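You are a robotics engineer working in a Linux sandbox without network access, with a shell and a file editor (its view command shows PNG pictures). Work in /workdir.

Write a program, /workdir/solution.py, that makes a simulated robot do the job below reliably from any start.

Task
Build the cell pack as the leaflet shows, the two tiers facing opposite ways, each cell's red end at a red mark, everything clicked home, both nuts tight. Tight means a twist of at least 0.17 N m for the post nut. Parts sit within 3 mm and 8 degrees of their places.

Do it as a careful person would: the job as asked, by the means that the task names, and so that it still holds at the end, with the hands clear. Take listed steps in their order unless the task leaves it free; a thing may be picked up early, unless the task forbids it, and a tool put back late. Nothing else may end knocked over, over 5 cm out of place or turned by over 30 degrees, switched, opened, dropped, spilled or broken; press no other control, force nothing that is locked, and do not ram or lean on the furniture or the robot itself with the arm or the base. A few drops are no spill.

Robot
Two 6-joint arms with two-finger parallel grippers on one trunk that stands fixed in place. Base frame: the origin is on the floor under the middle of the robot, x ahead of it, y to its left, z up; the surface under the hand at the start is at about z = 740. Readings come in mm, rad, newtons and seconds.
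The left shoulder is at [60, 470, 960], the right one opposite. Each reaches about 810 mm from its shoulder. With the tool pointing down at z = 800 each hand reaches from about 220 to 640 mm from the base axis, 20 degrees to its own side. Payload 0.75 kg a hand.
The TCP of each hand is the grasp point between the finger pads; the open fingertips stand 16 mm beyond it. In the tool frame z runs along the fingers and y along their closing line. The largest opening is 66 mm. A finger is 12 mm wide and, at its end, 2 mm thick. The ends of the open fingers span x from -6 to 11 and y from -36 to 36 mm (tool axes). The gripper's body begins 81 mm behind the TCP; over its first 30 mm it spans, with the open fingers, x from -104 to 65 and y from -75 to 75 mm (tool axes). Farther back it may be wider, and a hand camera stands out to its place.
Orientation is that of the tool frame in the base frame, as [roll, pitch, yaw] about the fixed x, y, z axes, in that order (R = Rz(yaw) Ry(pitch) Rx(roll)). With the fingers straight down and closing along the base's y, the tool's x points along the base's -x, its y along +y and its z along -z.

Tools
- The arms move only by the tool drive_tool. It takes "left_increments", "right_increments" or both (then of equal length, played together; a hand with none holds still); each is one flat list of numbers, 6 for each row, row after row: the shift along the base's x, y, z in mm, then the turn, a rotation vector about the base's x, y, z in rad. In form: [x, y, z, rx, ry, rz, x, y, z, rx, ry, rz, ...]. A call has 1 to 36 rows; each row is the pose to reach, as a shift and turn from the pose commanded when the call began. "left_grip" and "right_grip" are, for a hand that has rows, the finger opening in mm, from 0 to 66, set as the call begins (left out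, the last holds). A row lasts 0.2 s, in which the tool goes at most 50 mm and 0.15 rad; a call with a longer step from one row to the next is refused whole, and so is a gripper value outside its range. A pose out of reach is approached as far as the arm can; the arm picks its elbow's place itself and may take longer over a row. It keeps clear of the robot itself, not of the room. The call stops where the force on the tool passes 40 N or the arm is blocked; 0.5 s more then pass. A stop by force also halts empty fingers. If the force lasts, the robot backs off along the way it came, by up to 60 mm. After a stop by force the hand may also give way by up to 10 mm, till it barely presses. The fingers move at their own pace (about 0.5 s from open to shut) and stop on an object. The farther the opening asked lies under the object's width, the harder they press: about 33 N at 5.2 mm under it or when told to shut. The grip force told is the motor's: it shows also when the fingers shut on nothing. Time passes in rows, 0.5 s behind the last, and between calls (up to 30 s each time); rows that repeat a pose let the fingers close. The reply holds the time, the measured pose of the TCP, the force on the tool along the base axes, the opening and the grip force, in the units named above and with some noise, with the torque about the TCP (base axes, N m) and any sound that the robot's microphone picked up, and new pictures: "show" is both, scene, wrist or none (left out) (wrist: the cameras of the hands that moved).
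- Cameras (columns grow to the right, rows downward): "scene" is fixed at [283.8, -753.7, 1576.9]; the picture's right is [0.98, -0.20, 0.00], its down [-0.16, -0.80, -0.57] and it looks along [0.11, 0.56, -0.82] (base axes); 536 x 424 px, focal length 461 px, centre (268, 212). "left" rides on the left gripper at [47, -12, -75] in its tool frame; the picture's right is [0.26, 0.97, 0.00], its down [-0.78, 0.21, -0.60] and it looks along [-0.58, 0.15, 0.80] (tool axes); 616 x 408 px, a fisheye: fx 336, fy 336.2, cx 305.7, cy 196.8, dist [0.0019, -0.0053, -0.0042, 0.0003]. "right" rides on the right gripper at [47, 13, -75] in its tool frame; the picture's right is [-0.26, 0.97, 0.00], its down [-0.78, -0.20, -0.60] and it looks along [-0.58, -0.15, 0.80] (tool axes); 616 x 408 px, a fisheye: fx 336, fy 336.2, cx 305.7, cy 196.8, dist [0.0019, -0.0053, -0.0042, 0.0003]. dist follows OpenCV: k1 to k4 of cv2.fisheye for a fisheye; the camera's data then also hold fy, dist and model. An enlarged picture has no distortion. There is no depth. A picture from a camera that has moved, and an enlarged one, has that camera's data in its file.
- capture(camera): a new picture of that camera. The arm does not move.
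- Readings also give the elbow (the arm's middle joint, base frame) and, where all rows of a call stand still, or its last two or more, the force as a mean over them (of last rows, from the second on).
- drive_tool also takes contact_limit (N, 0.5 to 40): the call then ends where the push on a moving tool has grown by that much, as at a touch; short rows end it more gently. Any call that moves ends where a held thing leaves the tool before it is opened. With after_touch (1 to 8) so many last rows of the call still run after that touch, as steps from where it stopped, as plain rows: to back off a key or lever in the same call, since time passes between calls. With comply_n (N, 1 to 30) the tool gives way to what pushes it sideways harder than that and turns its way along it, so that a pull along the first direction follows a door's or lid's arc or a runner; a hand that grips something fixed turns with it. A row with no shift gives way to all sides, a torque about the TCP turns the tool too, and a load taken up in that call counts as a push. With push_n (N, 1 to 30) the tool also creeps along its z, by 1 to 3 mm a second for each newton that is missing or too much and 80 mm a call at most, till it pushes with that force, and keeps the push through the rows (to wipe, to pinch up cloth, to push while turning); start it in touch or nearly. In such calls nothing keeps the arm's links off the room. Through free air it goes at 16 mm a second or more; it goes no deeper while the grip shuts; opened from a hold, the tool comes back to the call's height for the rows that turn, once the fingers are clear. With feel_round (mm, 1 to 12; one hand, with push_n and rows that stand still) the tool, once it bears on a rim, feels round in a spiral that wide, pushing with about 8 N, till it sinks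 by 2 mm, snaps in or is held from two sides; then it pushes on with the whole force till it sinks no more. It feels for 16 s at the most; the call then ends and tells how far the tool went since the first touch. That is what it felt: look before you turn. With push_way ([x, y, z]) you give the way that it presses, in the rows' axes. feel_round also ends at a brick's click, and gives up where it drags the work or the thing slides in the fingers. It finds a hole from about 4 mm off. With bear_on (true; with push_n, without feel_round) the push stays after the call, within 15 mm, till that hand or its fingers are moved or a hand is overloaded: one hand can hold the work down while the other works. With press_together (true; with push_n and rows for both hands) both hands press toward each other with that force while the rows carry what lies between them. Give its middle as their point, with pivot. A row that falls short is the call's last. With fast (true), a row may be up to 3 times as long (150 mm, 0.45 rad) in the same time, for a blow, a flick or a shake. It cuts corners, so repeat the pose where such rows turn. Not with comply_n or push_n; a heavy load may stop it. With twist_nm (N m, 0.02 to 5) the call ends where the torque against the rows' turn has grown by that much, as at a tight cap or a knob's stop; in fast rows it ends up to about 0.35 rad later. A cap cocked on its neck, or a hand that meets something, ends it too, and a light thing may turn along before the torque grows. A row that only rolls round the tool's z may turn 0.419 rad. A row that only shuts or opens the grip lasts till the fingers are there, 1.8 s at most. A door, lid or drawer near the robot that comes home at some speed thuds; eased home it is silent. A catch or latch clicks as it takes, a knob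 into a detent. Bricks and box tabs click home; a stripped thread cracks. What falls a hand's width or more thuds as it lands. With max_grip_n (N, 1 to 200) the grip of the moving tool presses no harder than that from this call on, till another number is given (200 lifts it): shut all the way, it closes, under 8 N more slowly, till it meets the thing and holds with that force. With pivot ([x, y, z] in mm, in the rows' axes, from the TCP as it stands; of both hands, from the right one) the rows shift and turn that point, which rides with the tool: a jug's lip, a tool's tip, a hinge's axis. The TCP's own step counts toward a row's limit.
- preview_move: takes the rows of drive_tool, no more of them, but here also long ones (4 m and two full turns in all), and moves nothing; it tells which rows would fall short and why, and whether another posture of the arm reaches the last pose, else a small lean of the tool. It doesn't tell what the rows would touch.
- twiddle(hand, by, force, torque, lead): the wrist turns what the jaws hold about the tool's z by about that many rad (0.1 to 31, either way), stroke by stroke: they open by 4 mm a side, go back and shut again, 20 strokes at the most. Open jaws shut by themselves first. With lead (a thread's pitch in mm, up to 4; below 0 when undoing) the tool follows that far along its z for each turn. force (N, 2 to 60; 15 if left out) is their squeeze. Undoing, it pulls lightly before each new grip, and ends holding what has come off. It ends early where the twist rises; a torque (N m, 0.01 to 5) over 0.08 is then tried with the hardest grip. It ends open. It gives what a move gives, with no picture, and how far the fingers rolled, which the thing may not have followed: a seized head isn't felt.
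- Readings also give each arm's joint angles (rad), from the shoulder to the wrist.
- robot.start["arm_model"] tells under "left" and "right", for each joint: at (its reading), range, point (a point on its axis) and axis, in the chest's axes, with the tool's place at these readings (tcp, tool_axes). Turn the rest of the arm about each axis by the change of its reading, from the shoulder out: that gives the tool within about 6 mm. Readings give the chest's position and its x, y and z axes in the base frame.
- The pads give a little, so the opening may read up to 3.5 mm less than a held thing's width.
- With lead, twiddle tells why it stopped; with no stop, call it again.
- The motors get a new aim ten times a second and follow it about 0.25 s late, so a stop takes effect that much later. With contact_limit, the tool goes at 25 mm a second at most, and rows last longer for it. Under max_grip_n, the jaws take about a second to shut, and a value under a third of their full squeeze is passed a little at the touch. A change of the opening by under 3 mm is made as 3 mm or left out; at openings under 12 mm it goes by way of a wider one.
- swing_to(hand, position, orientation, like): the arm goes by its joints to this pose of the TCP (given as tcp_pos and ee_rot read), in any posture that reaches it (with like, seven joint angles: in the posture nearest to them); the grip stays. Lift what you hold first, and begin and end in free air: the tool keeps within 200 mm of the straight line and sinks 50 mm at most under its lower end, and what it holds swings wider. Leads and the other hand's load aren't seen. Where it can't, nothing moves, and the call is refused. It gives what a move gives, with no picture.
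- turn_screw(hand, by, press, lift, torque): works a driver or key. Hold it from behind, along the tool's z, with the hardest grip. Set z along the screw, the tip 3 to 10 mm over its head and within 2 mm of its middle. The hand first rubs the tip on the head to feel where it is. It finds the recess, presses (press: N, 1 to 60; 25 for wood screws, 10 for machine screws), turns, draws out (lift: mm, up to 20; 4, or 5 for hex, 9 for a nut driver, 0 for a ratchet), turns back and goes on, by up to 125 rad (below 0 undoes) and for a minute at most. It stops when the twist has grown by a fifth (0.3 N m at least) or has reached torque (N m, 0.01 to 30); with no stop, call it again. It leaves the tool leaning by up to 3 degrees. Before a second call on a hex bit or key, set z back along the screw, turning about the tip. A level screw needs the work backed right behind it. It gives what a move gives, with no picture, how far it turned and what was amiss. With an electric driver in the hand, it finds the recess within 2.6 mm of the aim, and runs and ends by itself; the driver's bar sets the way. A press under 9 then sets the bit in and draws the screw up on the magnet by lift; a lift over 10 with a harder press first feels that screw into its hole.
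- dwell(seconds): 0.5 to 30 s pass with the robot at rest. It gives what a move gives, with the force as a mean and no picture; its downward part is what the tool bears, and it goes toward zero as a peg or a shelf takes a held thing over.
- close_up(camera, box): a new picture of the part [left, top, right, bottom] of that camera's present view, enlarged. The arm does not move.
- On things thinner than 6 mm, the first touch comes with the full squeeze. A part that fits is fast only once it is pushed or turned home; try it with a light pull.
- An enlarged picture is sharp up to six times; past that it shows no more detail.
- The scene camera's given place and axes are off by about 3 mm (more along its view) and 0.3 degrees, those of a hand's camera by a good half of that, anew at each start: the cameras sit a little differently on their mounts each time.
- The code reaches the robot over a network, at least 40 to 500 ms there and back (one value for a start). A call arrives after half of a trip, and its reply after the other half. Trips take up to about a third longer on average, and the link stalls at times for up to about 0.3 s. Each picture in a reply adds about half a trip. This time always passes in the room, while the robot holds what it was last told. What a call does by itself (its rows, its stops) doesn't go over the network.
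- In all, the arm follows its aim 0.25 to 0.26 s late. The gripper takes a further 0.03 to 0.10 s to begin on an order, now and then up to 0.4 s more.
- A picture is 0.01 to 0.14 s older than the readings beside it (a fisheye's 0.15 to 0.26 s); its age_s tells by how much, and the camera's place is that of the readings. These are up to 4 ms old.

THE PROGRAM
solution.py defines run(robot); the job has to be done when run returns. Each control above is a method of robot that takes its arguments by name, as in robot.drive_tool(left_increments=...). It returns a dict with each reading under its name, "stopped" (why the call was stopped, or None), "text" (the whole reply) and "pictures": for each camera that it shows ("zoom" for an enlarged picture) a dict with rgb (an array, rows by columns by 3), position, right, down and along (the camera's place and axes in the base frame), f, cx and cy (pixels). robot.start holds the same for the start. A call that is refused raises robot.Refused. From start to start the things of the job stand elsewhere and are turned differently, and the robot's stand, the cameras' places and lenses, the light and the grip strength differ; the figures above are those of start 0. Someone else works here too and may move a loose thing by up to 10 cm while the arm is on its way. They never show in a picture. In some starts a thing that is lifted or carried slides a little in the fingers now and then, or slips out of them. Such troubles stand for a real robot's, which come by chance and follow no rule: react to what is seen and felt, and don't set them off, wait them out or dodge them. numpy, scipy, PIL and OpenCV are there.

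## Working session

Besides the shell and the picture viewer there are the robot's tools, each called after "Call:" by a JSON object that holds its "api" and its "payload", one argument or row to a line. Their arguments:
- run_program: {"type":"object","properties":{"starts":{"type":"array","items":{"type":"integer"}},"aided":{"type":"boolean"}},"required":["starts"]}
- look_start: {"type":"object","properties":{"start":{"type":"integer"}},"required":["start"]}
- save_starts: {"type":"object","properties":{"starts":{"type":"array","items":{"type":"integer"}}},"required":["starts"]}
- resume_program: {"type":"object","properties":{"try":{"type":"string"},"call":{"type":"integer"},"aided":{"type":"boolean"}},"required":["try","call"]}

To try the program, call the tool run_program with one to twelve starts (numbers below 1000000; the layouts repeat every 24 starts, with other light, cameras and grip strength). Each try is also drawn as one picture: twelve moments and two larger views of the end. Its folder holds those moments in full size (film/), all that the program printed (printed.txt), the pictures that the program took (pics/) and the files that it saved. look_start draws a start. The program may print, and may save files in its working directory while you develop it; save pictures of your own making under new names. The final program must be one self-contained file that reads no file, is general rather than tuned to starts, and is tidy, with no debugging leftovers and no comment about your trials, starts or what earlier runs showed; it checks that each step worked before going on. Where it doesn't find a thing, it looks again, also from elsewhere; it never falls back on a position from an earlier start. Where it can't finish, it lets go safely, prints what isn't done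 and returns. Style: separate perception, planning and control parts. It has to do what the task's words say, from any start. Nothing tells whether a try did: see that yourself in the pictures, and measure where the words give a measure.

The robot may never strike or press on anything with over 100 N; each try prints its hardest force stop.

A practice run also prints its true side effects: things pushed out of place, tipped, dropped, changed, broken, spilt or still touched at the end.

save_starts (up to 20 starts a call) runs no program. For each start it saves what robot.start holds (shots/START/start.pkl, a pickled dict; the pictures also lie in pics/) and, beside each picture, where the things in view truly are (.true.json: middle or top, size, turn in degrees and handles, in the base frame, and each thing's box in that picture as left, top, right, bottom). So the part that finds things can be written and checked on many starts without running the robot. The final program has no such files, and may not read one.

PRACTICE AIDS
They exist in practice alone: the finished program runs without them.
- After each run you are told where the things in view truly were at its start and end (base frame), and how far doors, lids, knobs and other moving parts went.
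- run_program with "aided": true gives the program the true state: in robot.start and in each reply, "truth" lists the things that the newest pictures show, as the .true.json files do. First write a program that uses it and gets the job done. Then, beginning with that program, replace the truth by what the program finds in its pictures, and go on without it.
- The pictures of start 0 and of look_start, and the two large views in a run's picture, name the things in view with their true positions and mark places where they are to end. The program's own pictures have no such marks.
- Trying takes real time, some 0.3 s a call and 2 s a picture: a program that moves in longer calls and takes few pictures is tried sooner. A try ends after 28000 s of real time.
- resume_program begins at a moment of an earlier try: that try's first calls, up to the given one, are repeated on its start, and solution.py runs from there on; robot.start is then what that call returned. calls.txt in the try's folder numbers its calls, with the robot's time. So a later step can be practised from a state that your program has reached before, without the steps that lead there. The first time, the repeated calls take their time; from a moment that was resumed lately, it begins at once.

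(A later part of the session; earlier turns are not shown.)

```bash
cd /workdir; cat src/e_world.py src/f_find.py
```

```text
# =====================================================================================
# What is known of the room
# =====================================================================================

class Thing:
    """A part and its pose. `landmark` is its index in the calibration for as long as nothing has touched it."""

    def __init__(self, kind, place):
        self.kind, self.place = kind, place
        self.landmark, self.mounted, self.evidence = None, False, 0.0

    @property
    def middle(self):
        return apply(self.place, self.kind.shape[0].middle)


class Relief:
    """The heights of the room's surfaces on a grid of 1 mm."""

    CORNER, SIZE = np.array([150, -800]), np.array([620, 1600])
    # For the fingertips, the shanks and the hand's body: the least room beside and under them, and what is ample.
    TIGHT, AMPLE, TRAVEL = ((1, 0.2), (3, 1), (11, 4)), ((4, 0.2), (7, 5), (20, 12)), ((14, 14), (16, 14), (24, 14))

    def __init__(self, bodies):
        self.layers = {0: np.zeros(self.SIZE, np.float32)}
        for solids, place in bodies:
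            for solid in solids:
                self.add(solid, place)

    def add(self, solid, place):
        outline = apply(place, solid.points)[:, :2] - self.CORNER
        low, high = (np.clip(v, 0, self.SIZE).astype(int) for v in (np.ceil(outline.min(0)), outline.max(0) + 1))
        xs, ys = (np.arange(low[k], high[k], dtype=np.float32) + self.CORNER[k] - np.float32(place[k, 3]) for k in (0, 1))
        top, bottom = np.float32(np.inf), np.float32(-np.inf)
        for (a, b, c), d in zip(solid.planes[:, :3] @ place[:3, :3].T, solid.planes[:, 3]):
            level = np.add.outer(np.float32(a) * xs + np.float32(d), np.float32(b) * ys) / np.float32(-c if abs(c) > 1e-5 else -1e-5)
            top, bottom = (top, np.maximum(bottom, level)) if c < -1e-5 else (np.minimum(top, level), bottom)
        window = self.layers[0][low[0]:high[0], low[1]:high[1]]
        np.maximum(window, np.where(top >= bottom, top + np.float32(place[2, 3]), 0), out=window)

    def height(self, points, radius=0):
        """The highest surface within a radius of each point, or with a radius below 0 the lowest."""
        if radius not in self.layers:
            spread = cv2.dilate if radius > 0 else cv2.erode
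            self.layers[radius] = spread(self.layers[0], np.ones((2 * abs(radius) + 1,) * 2, np.uint8))
        rows, columns = (np.clip(points[..., k] - (self.CORNER[k] - 0.5), 0, self.SIZE[k] - 1).astype(np.intp) for k in (0, 1))
        return self.layers[radius][rows, columns]

    def room(self, tools, clouds, margins):
        """For each pose of the tool, by how much the clouds of points on it could sink before one lacks its margins."""
        least = np.full(len(tools), np.inf)
        for cloud, (beside, under) in zip(clouds, margins):
            for k in range(0, len(tools), 200):
                some = tools[k:k + 200].astype(np.float32)
                points = cloud.astype(np.float32) @ some[:, :3, :3].transpose(0, 2, 1) + some[:, None, :3, 3]
                least[k:k + 200] = np.minimum(least[k:k + 200], (points[..., 2] - self.height(points, beside)).min(1) - under)
        return least


class World:
    def __init__(self):
        self.things = []
        self.unseen = [([box((150, 770), (-800, 800), (TABLE_Z, 822), GROUND)], np.eye(4))]

    def add(self, kind, place):
        self.things.append(Thing(kind, place))
        return self.things[-1]

    def all(self, kind):
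        return [thing for thing in self.things if thing.kind is kind]

    def the(self, kind):
        return next(iter(self.all(kind)), None)

    def bodies(self, without=()):
        return [(thing.kind.shape, thing.place) for thing in self.things if thing not in without]

    def relief(self, without=()):
        return Relief(self.bodies(without) + self.unseen + [(SURROUNDINGS, mat.place) for mat in self.all(MAT)])


# =====================================================================================
# Perception: finding the parts
# =====================================================================================

class HandPicture(Picture):
    """A picture of a hand's camera, whose pose follows the arm's calibration."""

    def __init__(self, data, arm, q, gap):
        super().__init__(data)
        self.arm, self.q, self.gap = arm, q, gap
        self.recalibrate()

    def recalibrate(self):
        self.tool = self.arm.true_pose(self.q)
        self.camera = self.tool @ self.arm.mount()
        self.screens = [(finger_shape(self.gap), inv(self.arm.mount()))]


class Finder:
    """Keeps the world and the arms' calibration in step with the pictures."""

    def __init__(self, world, arms):
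        self.world, self.calibration = world, Calibration(arms)

    def sight_fingers(self, picture):
        """Learn from the fingertips in a picture how the camera sits on the hand."""
        picture.screens = []
        fit = fit_shape([picture], fingertip_shape(picture.gap), picture.tool, [2, 2, 2, 0.004, 0.004, 0.004], spacing=4)
        if fit.share > 0.5:
            fit.place, turn = inv(picture.tool) @ fit.place, np.kron(np.eye(2), picture.tool[:3, :3])
            fit.information = turn.T @ fit.information @ turn
            self.calibration.add_sighting(picture.arm, None, picture.arm.mount(), fit, None)
            self.calibration.solve(1)
        picture.recalibrate()

    def fit_level(self, picture, thing, reach=None):
        """Fit one of the large level parts, where it is expected or within a reach (along x and y) of that."""
        shape, others, guesses = thing.kind.shape, self.world.bodies(without=[thing]), [thing.place]
        if reach is not None:
            top = thing.place[2, 3] + (7 if thing.kind is DECK else 24)
            strips = int(reach[1] / 70) + 1
            guesses = [search_shape(picture, shape, shift(y=reach[1] * (2 * k + 1 - strips) / strips) @ thing.place, top, (70, 125),
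                                    (reach[0], reach[1] / strips), np.arange(-1, 2) * 3 * DEG, 2.0)[1] for k in range(strips)]
        fits = [fit_shape([picture], shape, guess, [10, 10, 10, 0.07, 0.07, 0.07], others, 4 if reach is None else 6) for guess in guesses]
        best = max(fits, key=lambda fit: fit.share * min(fit.count, 100))
        best = fit_shape([picture], shape, best.place, [10, 10, 10, 0.07, 0.07, 0.07], others, 2)
        return best if best.share > 0.6 and best.count > 60 else None

    def sight(self, picture, thing, reach=None):
        """Measure a large level part and improve the calibration by it. Returns its pose as this picture has it, or None."""
        fit = self.fit_level(picture, thing, reach)
        if fit is None:
            return None
        seen = inv(picture.camera) @ fit.place
        if thing.landmark is None:
            thing.landmark = self.calibration.add_place(flat(*fit.place[:2, 3], thing.place[2, 3], heading(fit.place[:, 0])))
        self.calibration.add_sighting(picture.arm, picture.q, picture.camera, fit, thing.landmark)
        self.calibration.solve(2)
        for other in self.world.things:
            if other.landmark is not None:
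                other.place = self.calibration.places[other.landmark]
        picture.recalibrate()
        return picture.camera @ seen

    def ground(self, point):
        """The level of the mat or the table under a point."""
        x, y, _ = apply(inv(self.world.the(MAT).place), point)
        return MAT_Z if MAT_SPAN[0][0] < x < MAT_SPAN[0][1] and abs(y) < MAT_SPAN[1][1] else TABLE_Z

    def on_table(self, points, margin=0):
        x, y, _ = np.moveaxis(apply(inv(self.world.the(MAT).place), points), -1, 0)
        return (x > TABLE_SPAN[0][0] - margin) & (x < MAT_SPAN[0][1]) & (np.abs(y) < TABLE_SPAN[1][1]) & ((y > -440) | (x < -20))

    def neighbours(self, point, without=()):
        """The bodies that may hide something at a point or lie behind it."""
        return [(thing.kind.shape, thing.place) for thing in self.world.things if thing not in without
                and thing.kind is not COVER and np.linalg.norm(thing.middle - point) < 80 + thing.kind.shape[0].radius]

    def refit(self, picture, kind, place, without=(), reach=3.0):
        """Fit a small part near a pose. The fit's share is lessened where the part's tint is missing."""
        others = self.neighbours(place[:3, 3], without)
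        spread = [5, 5, 3, 0.15, 0.15, 0.15]
        fit = fit_shape([picture], kind.shape, place, spread, others, reach, spacing=5)
        fit.share *= min(1.0, 1.3 * self.tinted_share(picture, kind, fit.place, others)[0])
        return fit

    def tinted_share(self, picture, kind, place, others):
        """Of a part's body, the share of what shows that has its tint, and the share that shows."""
        points = apply(place, kind.core)
        pixels, view = picture.pixels(points), inv(picture.camera)
        hidden = cast(picture.screens + [(solids, view @ at) for solids, at in others], picture.rays(pixels))[0]
        shows = picture.inside(pixels, 3) & (hidden > np.linalg.norm(points - picture.camera[:3, 3], axis=1) - 1)
        if kind.tint is None or not shows.any():
            return 1.0, shows.mean()
        return float(tints(picture.sample(pixels[shows], picture.rgb)[None])[..., kind.tint].mean()), shows.mean()

    def identify(self, picture, kind, pixel):
        """The best fit of a kind of part to the patch of colour at a pixel."""
        ground = self.ground(picture.on_level(pixel, MAT_Z))
        point = picture.on_level(pixel, ground + 10)
        nearby = [body for body in self.neighbours(point) if body[0] is not MAT.shape]
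        size, fits = kind.shape[0].radius + 14, []
        for rest in kind.rests:
            yaws = [0] if kind is NUT else np.arange(0, 360, 15) * DEG
            guess = search_shape(picture, kind.shape, shift(*point[:2], ground) @ rest, ground + 10, (size, size), (22, 22), yaws, 1.5, nearby)[1]
            middle = apply(guess, kind.shape[0].middle)
            for turn in (0,) if kind in (NUT, CELL) else (0, np.pi):
                fits.append(self.refit(picture, kind, flat(*middle, turn) @ shift(*-middle) @ guess))
                fits[-1].share *= 1 if rest is kind.rests[0] else 0.9
        best = max(fits, key=lambda fit: fit.share)
        return self.refit(picture, kind, best.place, reach=1.5)

    def scan(self, picture):
        """Refit the coloured loose parts that a picture shows, forget those that are gone and add those that are new."""
        world, free = self.world, np.ones((picture.height, picture.width), bool)
        for thing in list(world.things):
            if thing.kind.tint is not None and not thing.mounted and picture.scale(thing.middle) > 0.9:
                tinted, shows = self.tinted_share(picture, thing.kind, thing.place, self.neighbours(thing.middle, [thing]))
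                fit = self.refit(picture, thing.kind, thing.place, [thing]) if shows > 0.6 else Fit(thing.place)
                if fit.share > 0.5 and fit.share * fit.count > thing.evidence:
                    thing.place, thing.evidence = fit.place, fit.share * fit.count
                elif shows > 0.6 and fit.share < 0.4 and tinted < 0.3:
                    world.things.remove(thing)
                    continue
            if thing.kind not in (MAT, COVER):
                free &= ~picture.silhouette(thing.kind.shape, thing.place, 3.0)
        tint = tints(picture.rgb)
        pixels = np.argwhere(free & (tint.max(2) > 0.5))[:, ::-1]
        points = picture.on_level(pixels, MAT_Z + 5)
        usable = pixels[picture.clear(pixels) & self.on_table(points, 30) & (np.linalg.norm(points - picture.camera[:3, 3], axis=1) < 380)]
        free[:] = False
        free[usable[:, 1], usable[:, 0]] = True
        for kinds in ((CELL,), (PLUG,), (GREEN_FUSE,), (YELLOW_FUSE, NUT)):
            while True:
                _, labels, sizes, middles = cv2.connectedComponentsWithStats((free & (tint[..., kinds[0].tint] > 0.5)).astype(np.uint8))
                k = 1 + sizes[1:, 4].argmax() if len(sizes) > 1 else 0
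                if not k or sizes[k, 4] < (300 if CELL in kinds else 110) * picture.scale(picture.on_level(middles[k], MAT_Z)) ** 2:
                    break
                fit, kind = max(((self.identify(picture, kind, middles[k]), kind) for kind in kinds), key=lambda pair: pair[0].share)
                covered = picture.silhouette(kind.shape, fit.place, 3.0)
                if fit.share > 0.55 and self.tinted_share(picture, kind, fit.place, [])[1] > 0.6 and (covered & (labels == k)).any():
                    world.add(kind, fit.place).evidence = fit.share * fit.count
                    free &= ~covered
                else:
                    free &= labels != k

    def search_cover(self, pictures, middle, reach):
        """The likeliest poses of the clear cover within a reach of a point: where its top's and its foot's outlines show together."""
        step, mat, masks = 1.5, self.world.the(MAT), []
        xs, ys = (middle[k] + np.arange(-reach[k] - 50, reach[k] + 50, step) for k in (0, 1))
        for picture in pictures:
            pixels = np.stack(np.meshgrid(np.arange(0, picture.width, 4), np.arange(0, picture.height, 4)), -1)
            shown = picture.clear(pixels) & self.on_table(picture.on_level(pixels, TABLE_Z), -4)
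            shown = cv2.erode(cv2.resize(shown.astype(np.uint8), (picture.width, picture.height)), np.ones((9, 9), np.uint8)) > 0
            for thing in self.world.things:
                if thing.kind is not COVER:
                    shown &= ~picture.silhouette(thing.kind.shape[2:] if thing is mat else thing.kind.shape, thing.place, 3.5)
            masks.append(shown)

        @lru_cache(maxsize=None)
        def field(level):
            grid = np.stack(np.broadcast_arrays(xs[:, None], ys, level), -1)
            fields, worths = zip(*(edge_field(picture, shown, grid) for picture, shown in zip(pictures, masks)))
            return sum(fields) / (sum(worths) + 0.7)[..., None]

        found = []
        for rest in COVER.rests[:2] + COVER.rests[3:]:
            sizes = np.abs(rest[:3, :3]) @ COVER_SIZE
            for ground in (MAT_Z, TABLE_Z):
                both, best = field(ground + sizes[2]) + 0.7 * field(ground), (-1, None)
                for yaw in np.arange(0, 180, 4) * DEG:
                    template = outline_template(sizes[:2], yaw, step)
                    match = sum(cv2.filter2D(both[..., k], -1, template[..., k], borderType=cv2.BORDER_CONSTANT) for k in (0, 1))
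                    row, column = np.unravel_index(match.argmax(), match.shape)
                    if match[row, column] > best[0]:
                        best = float(match[row, column]), flat(xs[row], ys[column], ground, yaw) @ rest
                found.append(best)
        return sorted(found, key=lambda pair: -pair[0])
```

```bash
cd /workdir; cat src/g_plan.py src/h_control.py src/i_skills.py dev/hooks.py dev/x5.py dev/build.py
```

```text
# =====================================================================================
# Planning
# =====================================================================================

HOVER = 35.0
ROW_SHIFT, ROW_TURN = 40.0, 0.135


def leaning(yaw, tilt=0.0, towards=0.0):
    """The tool's orientation: turned about the vertical, then tilted to point towards a heading."""
    return rot(np.array([np.sin(towards), -np.cos(towards), 0]) * tilt) @ rot(EZ * yaw) @ DOWN


ORIENTATIONS = np.array([leaning(yaw * DEG, tilt * DEG, towards * DEG) for yaw in range(0, 360, 15)
                         for tilt in range(0, 51, 10) for towards in range(0, 360 if tilt else 1, 30)])


def plan_view(arm, relief, target, wish, distance):
    """Joint angles that bring a point well into the camera's picture, with the tool turned about as wished."""
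    camera, off_axis = arm.given_mount[:3, 3], 24 * DEG
    sight = unit(np.array([-np.sin(off_axis), -camera[1] / 150, np.cos(off_axis)]))
    unlike = np.arccos(np.clip((np.einsum('nij,ij->n', ORIENTATIONS, wish) - 1) / 2, -1, 1)) \
        + 2 * np.arccos(np.clip(ORIENTATIONS[:, :, 2] @ wish[:, 2], -1, 1))
    for far in distance * np.array([1, 1.25, 1.6, 2]):
        tools = poses(target - ORIENTATIONS @ (camera + far * sight), ORIENTATIONS)
        reached = np.flatnonzero(arm.slack(arm.joints(tools, 1)) > 0.08)
        best = reached[np.argsort(unlike[reached])[:150]]
        free = best[relief.room(tools[best], hand_cloud(WIDEST, WIDEST), Relief.TRAVEL) > 10]
        if len(free):
            return arm.joints(tools[free[0]])
    return None


def plan_transit(arm, relief, start, goal, gaps, load=None):
    """Joint angles from start to goal, raised on the way so that the hand and its load (points on the tool) pass over everything."""
    plain = np.linspace(start, goal, 41)
    tools = arm.true_pose(plain)
    clouds = list(hand_cloud(*gaps))
    if load is not None:
        clouds[0] = np.vstack([clouds[0], load])
    lack = np.maximum(-relief.room(tools, clouds, Relief.TRAVEL), 0)
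    run = np.linalg.norm(np.diff(tools[:, :3, 3], axis=0), axis=1) + 100 * np.abs(np.diff(plain[:, 3:], axis=0)).max(1)
    run = np.r_[0, np.cumsum(run)]
    tools[:, 2, 3] += (lack - 0.5 * np.abs(run - run[:, None])).max(1)
    raised = np.clip(plain + wrap(arm.joints(tools) - plain), JOINT_LOW, JOINT_HIGH)
    return np.vstack([start, raised, goal])


def paced(arm, path, pace=1.0):
    """A path cut into rows, at a share of the greatest speed, starting and ending gently."""
    tools = arm.read_pose(path)
    steps = np.array([between(a, b) for a, b in zip(tools, tools[1:])])
    effort = np.maximum(np.linalg.norm(steps[:, :3], axis=1) / ROW_SHIFT, np.linalg.norm(steps[:, 3:], axis=1) / ROW_TURN)
    effort = np.r_[0, np.cumsum(effort + 1e-6)]
    counts = np.arange(1, int(effort[-1] / pace / 0.93) + 4)
    speeds = np.minimum(1, np.minimum(0.4 * counts, 0.3 * counts[::-1] - 0.15))
    return np.stack([np.interp(np.cumsum(speeds) / speeds.sum() * effort[-1], effort, joint) for joint in path.T], 1)


# =====================================================================================
# Control
# =====================================================================================

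MOST_ROWS = 34
# How far a joint's aim leads it (rad): for each unit of its load, while it slides, and at most while it sticks.
DROOP = np.array([0, -7, -3.8, -40, -42, 0]) / 1000
SLIDING = np.array([2.4, 7, 6, 2.5, 3.4, 3]) / 1000
STICKING = np.array([3.5, 7, 7, 5.5, 5.5, 7]) / 1000
LOADED_FRICTION = np.array([0, 4, 0, 0, 0, 0]) / 1000
STIFFNESS = np.array([240, 240, 230, 40, 40, 40])


class Link:
    """Passes calls to the robot and keeps the newest of each reading."""

    def __init__(self, robot):
        self.robot, self.reply = robot, dict(robot.start)

    def call(self, tool, **arguments):
        self.reply.update(getattr(self.robot, tool)(**arguments))
        return self.reply


class Hand:
    """Moves one arm along paths of joint angles, making up for the joints' friction, and takes its pictures."""

    def __init__(self, link, side):
        self.link, self.side = link, side
        self.lens = Picture(link.reply['pictures'][side])
        self.arm, self.mounts = Arm(side, inv(self.reading) @ self.lens.camera), 1
        self.signs = np.where([1, 0, 0, 1, 0, 1], -self.arm.sign, 1)
        self.aim, self.aim_known = self.balance(self.q), False

    def read(self, name):
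        return self.link.reply[f'{self.side}_{name}']

    @property
    def reading(self):
        return pose(self.read('tcp_pos'), Rotation.from_euler('xyz', self.read('ee_rot')).as_matrix())

    @property
    def q(self):
        """The joint angles: their own coarse readings, refined by the reading of the tool's pose."""
        coarse = np.delete(self.read('joint angles'), 2) * self.signs
        tool, origins, axes = self.arm.chain(coarse)
        trust = 1 / np.array([0.1] * 3 + [0.001] * 3) ** 2
        rates = np.hstack([np.cross(axes, tool[:3, 3] - origins), axes])
        return coarse + np.linalg.solve(rates * trust @ rates.T + np.eye(6) / 0.0006 ** 2, rates * trust @ between(tool, self.reading))

    @property
    def tool(self):
        return self.arm.true_pose(self.q)

    @property
    def gap(self):
        return self.read('finger_gap')

    def command(self, aims, grip=None, **options):
        """Send the motors through joint aims, one for each row or as many more as the rows' limits need."""
        rows, last = [], self.aim
        for aim in aims:
            step = between(*self.arm.read_pose(np.array([last, aim])))
            count = int(max(np.linalg.norm(step[:3]) / ROW_SHIFT, np.linalg.norm(step[3:]) / ROW_TURN)) + 1
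            rows += list(np.linspace(last, aim, count + 1)[1:])
            last = aim
        if grip is not None:
            options[f'{self.side}_grip'] = float(grip)
        heard = ''
        while rows:
            start = self.arm.read_pose(self.aim)
            steps = [between(start, p) for p in self.arm.read_pose(np.array(rows[:MOST_ROWS]))]
            count = next((k for k, step in enumerate(steps) if np.linalg.norm(step[3:]) > 2.9), len(steps))
            reply = self.link.call('drive_tool', **{f'{self.side}_increments': np.ravel(steps[:count]).tolist()}, **options)
            heard += reply['text']
            if reply['stopped']:
                self.aim, self.aim_known = self.balance(self.q), False
                break
            self.aim, rows = rows[count - 1], rows[count:]
        return heard

    def balance(self, q):
        """The aim at which the motors just bear the arm's weight."""
        return q + DROOP * self.arm.loads(q)

    def anchor(self):
        """Make the motors' aim known again, by a swing on the spot."""
        if not self.aim_known:
            self.aim, self.aim_known = self.balance(self.q), True
            tool = self.arm.read_pose(self.aim)
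            self.link.call('swing_to', hand=self.side, position=tool[:3, 3].tolist(), like=np.insert(self.aim * self.signs, 2, 0).tolist(),
                           orientation=Rotation.from_matrix(tool[:3, :3]).as_euler('xyz').tolist())

    def follow(self, path, rest=0, **options):
        """Go through joint angles, one for each row."""
        at, way, aims = self.q, np.zeros(6), []
        for q in path:
            moves = np.abs(q - at) > 0.001
            way, at = np.where(moves, np.sign(q - at), way), np.where(moves, q, at)
            aims.append(self.balance(q) + way * (SLIDING + LOADED_FRICTION * self.arm.loads(q)))
        return self.command(aims + aims[-1:] * rest, **options)

    def creep(self, goal, points, share=0.65, rows=2):
        """Lean on the joints, too gently for them to jump, so that points on the tool drift towards a goal pose's."""
        q = self.q
        miss = (apply(goal, points) - apply(self.tool, points)) * [1, 1, 0.3]
        rates = self.arm.rates(q, points) * [1, 1, 0.3]
        wanted = np.einsum('pjk,pk->j', rates, miss) / np.maximum(np.sqrt((rates ** 2).sum((0, 2)) * len(points)), 60)
        self.command([self.balance(q) + share * (STICKING + LOADED_FRICTION * self.arm.loads(q)) * np.clip(wanted / 0.3, -1, 1)] * rows)

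    def picture(self, point=None, radius=None):
        """A new picture of the hand's camera: the whole, or the enlarged part round a point."""
        if point is None:
            self.command([self.aim], show='wrist')
            data = self.link.reply['pictures'][self.side]
            self.mounts += 1
            change = between(self.arm.given_mount, inv(self.reading) @ Picture(data).camera)
            self.arm.given_mount = nudge(self.arm.given_mount, change / self.mounts)
        else:
            seen = apply(inv(self.tool @ self.arm.mount()), point)
            half = np.clip(self.lens.focal[0] * radius / np.linalg.norm(seen), 40, self.lens.height / 2)
            middle = np.clip(self.lens.project(seen), half, np.array([self.lens.width, self.lens.height]) - half)
            frame = [int(v) for v in np.r_[middle - half, middle + half]]
            data = self.link.call('close_up', camera=self.side, box=frame)['pictures']['zoom']
        return HandPicture(data, self.arm, self.q, self.gap)


# =====================================================================================
# Skills
# =====================================================================================

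class Failed(Exception):
    """A step did not work."""


class Worker:
    """Both hands, with what they can do to the things of the world. One hand works while the other is parked."""

    def __init__(self, robot):
        self.link, self.world = Link(robot), World()
        self.hands = {side: Hand(self.link, side) for side in ('left', 'right')}
        self.finder = Finder(self.world, [hand.arm for hand in self.hands.values()])
        self.parked = set()

    def nearer_hand(self, point):
        return self.hands['left' if point[1] > 0 else 'right']

    def park(self, hand):
        if hand not in self.parked:
            self.travel(hand, hand.arm.joints(pose((310, hand.arm.sign * 520, 990), leaning(-hand.arm.sign * 0.5))))
            self.parked.add(hand)

    def engage(self, hand):
        for other in self.hands.values():
            if other is not hand:
                self.park(other)
        self.parked.discard(hand)

    def travel(self, hand, goal, grip=None):
        """Go to joint angles, over everything in the way."""
        gaps = sorted(float(round(gap)) for gap in (hand.gap, hand.gap if grip is None else grip))
        path = plan_transit(hand.arm, self.world.relief(), hand.q, goal, gaps)
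        hand.follow(paced(hand.arm, path), grip=grip)
        hand.anchor()

    def view(self, hand, target, wish, distance):
        """A picture of a point from about the wished side, or None if the hand can get none."""
        goal = plan_view(hand.arm, self.world.relief(), target, wish, distance)
        if goal is None:
            return None
        self.engage(hand)
        self.travel(hand, goal, WIDEST)
        return hand.picture()

    def locate(self, hand, thing, reach):
        """Find a large part within a reach of where it is expected, looking from several sides if need be."""
        for yaw, along in ((0, 0), (-50, -0.5), (50, 0.5), (-90, 0), (0, 1), (0, -1)):
            target = thing.middle + EY * along * reach[1]
            picture = self.view(hand, target, leaning(hand.arm.sign * yaw * DEG), 300)
            if picture is not None and self.finder.sight(picture, thing, reach) is not None:
                return picture
        raise Failed(f'the {thing.kind.name} is not to be seen')

    def study(self, hand, thing, views):
        """Look at a large part from several sides (yaw, tilt, heading of the tilt, distance), to calibrate the arm."""
        for yaw, tilt, towards, distance in views:
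            wish = leaning(hand.arm.sign * yaw * DEG, tilt * DEG, hand.arm.sign * towards * DEG)
            picture = self.view(hand, thing.middle + [0, hand.arm.sign * 20, 10], wish, distance)
            if picture is not None:
                self.finder.sight(picture, thing, (24, 24))

    def calibrate(self):
        """Find the deck, the base, the holder and the mat, and learn from them how the arms err."""
        left, right, world = self.hands['left'], self.hands['right'], self.world
        round_side_part = ((0, 0, 0, 210), (70, 20, 90, 170), (-70, 25, -90, 170), (0, 35, 0, 200))
        round_base = ((-50, 30, -60, 190), (30, 20, -60, 200), (-100, 25, -90, 170))
        deck = world.add(DECK, flat(550, -320, MAT_Z + RISER, 0))
        self.finder.sight_fingers(self.locate(right, deck, (110, 200)))
        self.study(right, deck, round_side_part)
        base = world.add(BASE, shift(y=ROW_PITCH, z=-RISER) @ deck.place)
        self.locate(right, base, (110, 110))
        self.study(right, base, round_base)
        holder = world.add(HOLDER, base.place @ flat(0, ROW_PITCH, 0, np.pi))
        self.finder.sight_fingers(self.locate(left, holder, (130, 130)))
        self.study(left, holder, round_side_part)
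        self.study(left, base, round_base)
        world.add(MAT, base.place)

    def survey(self):
        """Look over the whole strip in front of the large parts."""
        mat = self.world.the(MAT)
        for k, y in enumerate(range(420, -421, -140)):
            target = apply(mat.place, (-150, y, 0))
            hand = self.nearer_hand(target)
            wish = leaning(0, 15 * DEG, np.pi) if k % 2 == 0 else leaning(-hand.arm.sign * 120 * DEG, 10 * DEG, hand.arm.sign * 60 * DEG)
            picture = self.view(hand, target, wish, 240)
            if picture is not None:
                self.finder.sight(picture, mat)
import pickle,time,traceback,sys
np.set_printoptions(precision=2,suppress=True,linewidth=200)
OUT=open('log.txt','w',buffering=1);PICS=[];DEV={'calls':0,'t':0}
def log(*a): print('%5.0f c%d'%(DEV['t'],DEV['calls']),*[('%.2f'%x if isinstance(x,(float,np.floating)) else x) for x in a],file=OUT)
def hook(owner,name):
    def deco(f):
        old=getattr(owner,name);setattr(owner,name,lambda *a,**k:f(old,*a,**k))
    return deco
def six(a,b): return between(a,b)*[1,1,1,57.3,57.3,57.3]
@hook(Link,'call')
def _(old,self,tool,**k):
    self.reply['stopped']=None;r=old(self,tool,**k);DEV['calls']+=1;DEV['t']=r['t']
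    if r['stopped']: log('STOPPED',tool,r['stopped'])
    return r
@hook(Hand,'picture')
def _(old,self,*a,**k):
    p=old(self,*a,**k);p.number=DEV['calls']
    d={k:v for k,v in p.__dict__.items() if k not in('screens','_channels','arm','rgb')};d.update(png=cv2.imencode('.png',p.rgb)[1],side=self.side,errors=self.arm.errors.copy(),given=self.arm.given_mount.copy())
    if 'W' in DEV: d['world']=[(t.kind.name,t.place.copy(),t.mounted) for t in DEV['W'].world.things]
    PICS.append(d);return p
@hook(Finder,'sight')
def _(old,self,picture,thing,*a,**k):
    b=thing.place;r=old(self,picture,thing,*a,**k);f=DEV.get('fit')
    log('sight',picture.arm.side[0],thing.kind.name,'FAIL' if r is None else '%.2f %d innov %s'%(f.share,f.count,six(b,f.place)));return r
@hook(Finder,'fit_level')
def _(old,*a,**k): DEV['fit']=old(*a,**k);return DEV['fit']
def dump(w):
    pickle.dump(dict(pics=PICS,arms={s:(h.arm.errors,h.arm.given_mount) for s,h in w.hands.items()},world=[(t.kind.name,t.place,t.mounted) for t in w.world.things]),open('dev.pkl','wb'))
def run(robot):
    w=DEV['W']=Worker(robot)
    try:
        w.calibrate();w.survey()
        for t in w.world.things: log(t.kind.name,t.place[:3,3],heading(t.place[:,0])/DEG)
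        log('misses',np.sort(w.finder.calibration.solve(1))[-8:])
    except Failed as e: print('failed',e)
    finally: dump(w)
import sys,glob
parts=[open(f).read() for f in sorted(glob.glob('/workdir/src/*.py'))]
parts+=['\n\n'+open(f).read() for f in sys.argv[1:]]
open('/workdir/solution.py','w').write(''.join(parts))
```

```bash
cd /workdir; cat dev/lib.py dev/t4.py dev/mock.py dev/show.py dev/t3.py; ls runs shots
```

```text
import sys,glob;sys.path.insert(0,'/workdir/dev')
from show import *
for f in sorted(glob.glob('/workdir/src/*.py')): exec(compile(open(f).read(),f,'exec'))
np.set_printoptions(precision=2,suppress=True,linewidth=160)
_s=open('/workdir/dev/fitmodel.py').read();exec(_s[_s.index('def overlay'):])
def repic(d,arm=None,gap=66):
    p=Picture.__new__(Picture);p.__dict__.update(d);p._channels=None;p.screens=[(finger_shape(gap),inv(arm.mount()))] if arm else []
    return p
def load_x1(run):
    LOG,SAVE,E,P=pickle.load(open(f'/workdir/runs/{run}/x1.pkl','rb'));A={};pics=[]
    for s in E: A[s]=Arm(s,E[s][1]);A[s].errors=E[s][0]
    for s,q,g,d in SAVE:
        if s in A: p=repic(d,A[s],g);p.camera=A[s].true_pose(p.q)@A[s].mount();pics.append(p)
    return A,pics,P
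def topview(pics,frame,xs,ys,z,step):
    X,Y=np.meshgrid(np.arange(xs[1],xs[0],-step),np.arange(ys[1],ys[0],-step),indexing='ij');W=apply(frame,np.stack([X,Y,0*X+z],-1))
    out=np.zeros(X.shape+(3,),np.uint8);best=np.zeros(X.shape)
    for p in pics:
        px=p.pixels(W);d=p.camera[:3,3]-W;r=np.linalg.norm(d,axis=-1);sc=(d[...,2]/r)**4/r*p.clear(px)*p.focal[0]
        m=sc>best;out[m]=p.sample(px,p.rgb)[m];best[m]=sc[m]
    for x in range(int(np.ceil(xs[0]/50))*50,int(xs[1]),50): cv2.putText(out,str(x),(0,int((xs[1]-x)/step)+4),0,.4,(255,0,255));out[int((xs[1]-x)/step),::6]=(255,0,255)
    for y in range(int(np.ceil(ys[0]/50))*50,int(ys[1]),50): cv2.putText(out,str(y),(int((ys[1]-y)/step),10),0,.4,(255,0,255));out[::6,min(int((ys[1]-y)/step),out.shape[1]-1)]=(255,0,255)
    return out
KINDS={k.name:k for k in (MAT,BASE,HOLDER,DECK,CELL,NUT,YELLOW_FUSE,GREEN_FUSE,PLUG,COVER)}
def mkworld(ts):
    w=World();w.unseen=[]
    for n,p,m in ts: w.add(KINDS[n],p).mounted=m
    return w
def loadrun(run,final=True):
    run=glob.glob(f'/workdir/runs/{run}*')[0];D=pickle.load(open(run+'/dev.pkl','rb'));A={};pics=[]
    for s,(e,g) in D['arms'].items(): A[s]=Arm(s,g);A[s].errors=e
    F=[f for f in sorted(glob.glob(run+'/pics/*.png'),key=lambda f:int(f.split('/')[-1].split('_')[0])) if '/000_' not in f]
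    for k,d in enumerate(D['pics']):
        p=HandPicture.__new__(HandPicture);p.__dict__.update(d);p._channels=None
        if final: p.arm=A[d['side']]
        else: p.arm=Arm(d['side'],d['given']);p.arm.errors=d['errors']
        p.rgb=cv2.imdecode(d['png'],1) if 'png' in d else cv2.imread(F[k])[...,::-1].copy()
        p.recalibrate();pics.append(p)
    return A,pics,mkworld(D['world'])
def truth_of(run,when='start'):
    pass
def draw(p,W,scale=1,skip=()):
    im=cv2.resize(p.rgb,None,fx=scale,fy=scale,interpolation=cv2.INTER_CUBIC) if scale!=1 else p.rgb.copy();v=inv(p.camera)
    for t in W.things:
        if t.kind is MAT or t.kind in skip: continue
        pts,n,ch=visible_edges(p,t.kind.shape,v@t.place,p.screens,5)
        for u in (p.project(apply(v@t.place,pts))+.5)*scale-.5: cv2.circle(im,tuple(np.round(u*16).astype(int)),10,(255,0,255) if t.kind is NUT else (0,0,255),-1,cv2.LINE_AA,4)
    return im
def desc(t): return '%s(%.0f %.0f %.0f y%.0f e%.0f)'%(t.kind.name[:4],*t.middle,heading(t.place[:,0 if t.kind in(CELL,NUT,BASE,HOLDER,DECK,MAT) else 1])/DEG,t.evidence)
exec(open('/workdir/dev/lib.py').read())
import time
ims=[]
for r in('016_start16','016_start13'):
    A,pics,W=loadrun(r)
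    for side in A: A[side].errors=[p for p in pics[:18] if p.side==side][-1].errors
    W=mkworld(pics[17].world);F=Finder(W,list(A.values()))
    for p in pics: p.recalibrate()
    t0=time.time()
    for p in pics[-7:]: F.scan(p)
    print('%.1f s'%(time.time()-t0),len(W.things),*[desc(t) for t in W.things[4:]]);t0=time.time()
    C=F.search_cover(pics[-7:],apply(W.the(MAT).place,(-150,0,0)),(120,500))
    print('%.1f s'%(time.time()-t0),[(round(m,2),p[:3,3].round().tolist()) for m,p in C])
    W.add(COVER,C[0][1]);ims+=[draw(p,W,1,(BASE,HOLDER,DECK)) for p in pics[-6:-3]]
tile(ims,'v/a.png',3)
# kinematic stand-in for the robot, only to catch python errors
import sys,pickle,numpy as np,runpy
from scipy.spatial.transform import Rotation as Rot
class Mock:
    class Refused(Exception): pass
    def __init__(s,n=0):
        s.start=pickle.load(open(f'/workdir/shots/{n}/start.pkl','rb'));s.r=dict(s.start);s.r['stopped']=None;s.r['text']='';s.n=0;s.M={}
        for h in('left','right'):
            p=s.start['pictures'][h];R,t=s.T(h);s.M[h]=(R.T@np.array([p['right'],p['down'],p['along']]).T,R.T@(p['position']-t))
    def T(s,h): return Rot.from_euler('xyz',s.r[h+'_ee_rot']).as_matrix(),np.array(s.r[h+'_tcp_pos'])
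    def joints(s,h):
        a=s.G['Arm'](h,np.eye(4));R,t=s.T(h);s.r[h+'_joint angles']=np.insert(a.read_joints(s.G['pose'](t,R))*np.where([1,0,0,1,0,1],-a.sign,1),2,0).tolist()
    def pic(s,h):
        p=dict(s.start['pictures'][h])
        if h=='scene': return p
        R,t=s.T(h);A=R@s.M[h][0];p.update(position=t+R@s.M[h][1],right=A[:,0],down=A[:,1],along=A[:,2]);return p
    def drive_tool(s,**k):
        s.n+=1;s.r['pictures']={}
        for h in('left','right'):
            if h+'_increments' in k:
                r=np.reshape(k[h+'_increments'],(-1,6));d=np.diff(np.vstack([np.zeros(6),r]),axis=0);assert len(r)<=36 and np.isfinite(r).all()
                assert np.linalg.norm(d[:,:3],axis=1).max()<=50
                Q=Rot.from_rotvec(np.vstack([np.zeros(3),r[:,3:]]));assert (Q[1:]*Q[:-1].inv()).magnitude().max()<=.15
                R,t=s.T(h);s.r[h+'_tcp_pos']=list(t+r[-1,:3]);s.r[h+'_ee_rot']=list((Rot.from_rotvec(r[-1,3:])*Rot.from_matrix(R)).as_euler('xyz'));s.r['t']+=.5+.2*len(r)
                s.joints(h)
                if h+'_grip' in k: s.r[h+'_finger_gap']=k[h+'_grip']
                s.r['pictures'][h]=s.pic(h)
        return dict(s.r)
    def close_up(s,camera,box): return {'pictures':{'zoom':s.pic(camera)},'text':'','stopped':None}
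    def capture(s,camera): return {'pictures':{camera:s.pic(camera)},'text':'','stopped':None}
    def dwell(s,**k): return dict(s.r)
    twiddle=swing_to=dwell
if __name__=='__main__':
    import os;os.makedirs('/tmp/mock',exist_ok=True);os.chdir('/tmp/mock');m=Mock();m.G={};exec(compile(open('/workdir/solution.py').read(),'/workdir/solution.py','exec'),m.G);m.G['run'](m);print('mock ok',m.n,m.r['t'])
import pickle,cv2,numpy as np
def ld(run,tag): return pickle.load(open(f'/workdir/runs/{run}/view_{tag}.pkl','rb'))
def tile(ims,out,nc=2):
    h=max(i.shape[0] for i in ims);w=max(i.shape[1] for i in ims)
    nr=(len(ims)+nc-1)//nc
    S=np.zeros((nr*h,nc*w,3),np.uint8)
    for k,i in enumerate(ims): S[k//nc*h:k//nc*h+i.shape[0],k%nc*w:k%nc*w+i.shape[1]]=i
    cv2.imwrite(out,S[...,::-1])
exec(open('/workdir/dev/lib.py').read())
ims=[]
for r in('016_start16','016_start13'):
    A,pics,W=loadrun(r);print([p.number for p in pics])
    ims.append(topview(pics[-7:],W.the(BASE).place,(-290,140),(-520,520),0,.7))
tile(ims,'v/a.png',1)
runs:
003_start0
004_start0
005_start0
006_start0
007_start0
008_start0
009_start0
009_start5
010_start0
011_start0
011_start16
012_start0
012_start16
013_start0
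014_start7
015_start7
016_start13
016_start16

shots:
0
1
10
11
12
13
14
15
16
17
18
19
2
20
21
22
23
3
4
5
6
7
8
9
```

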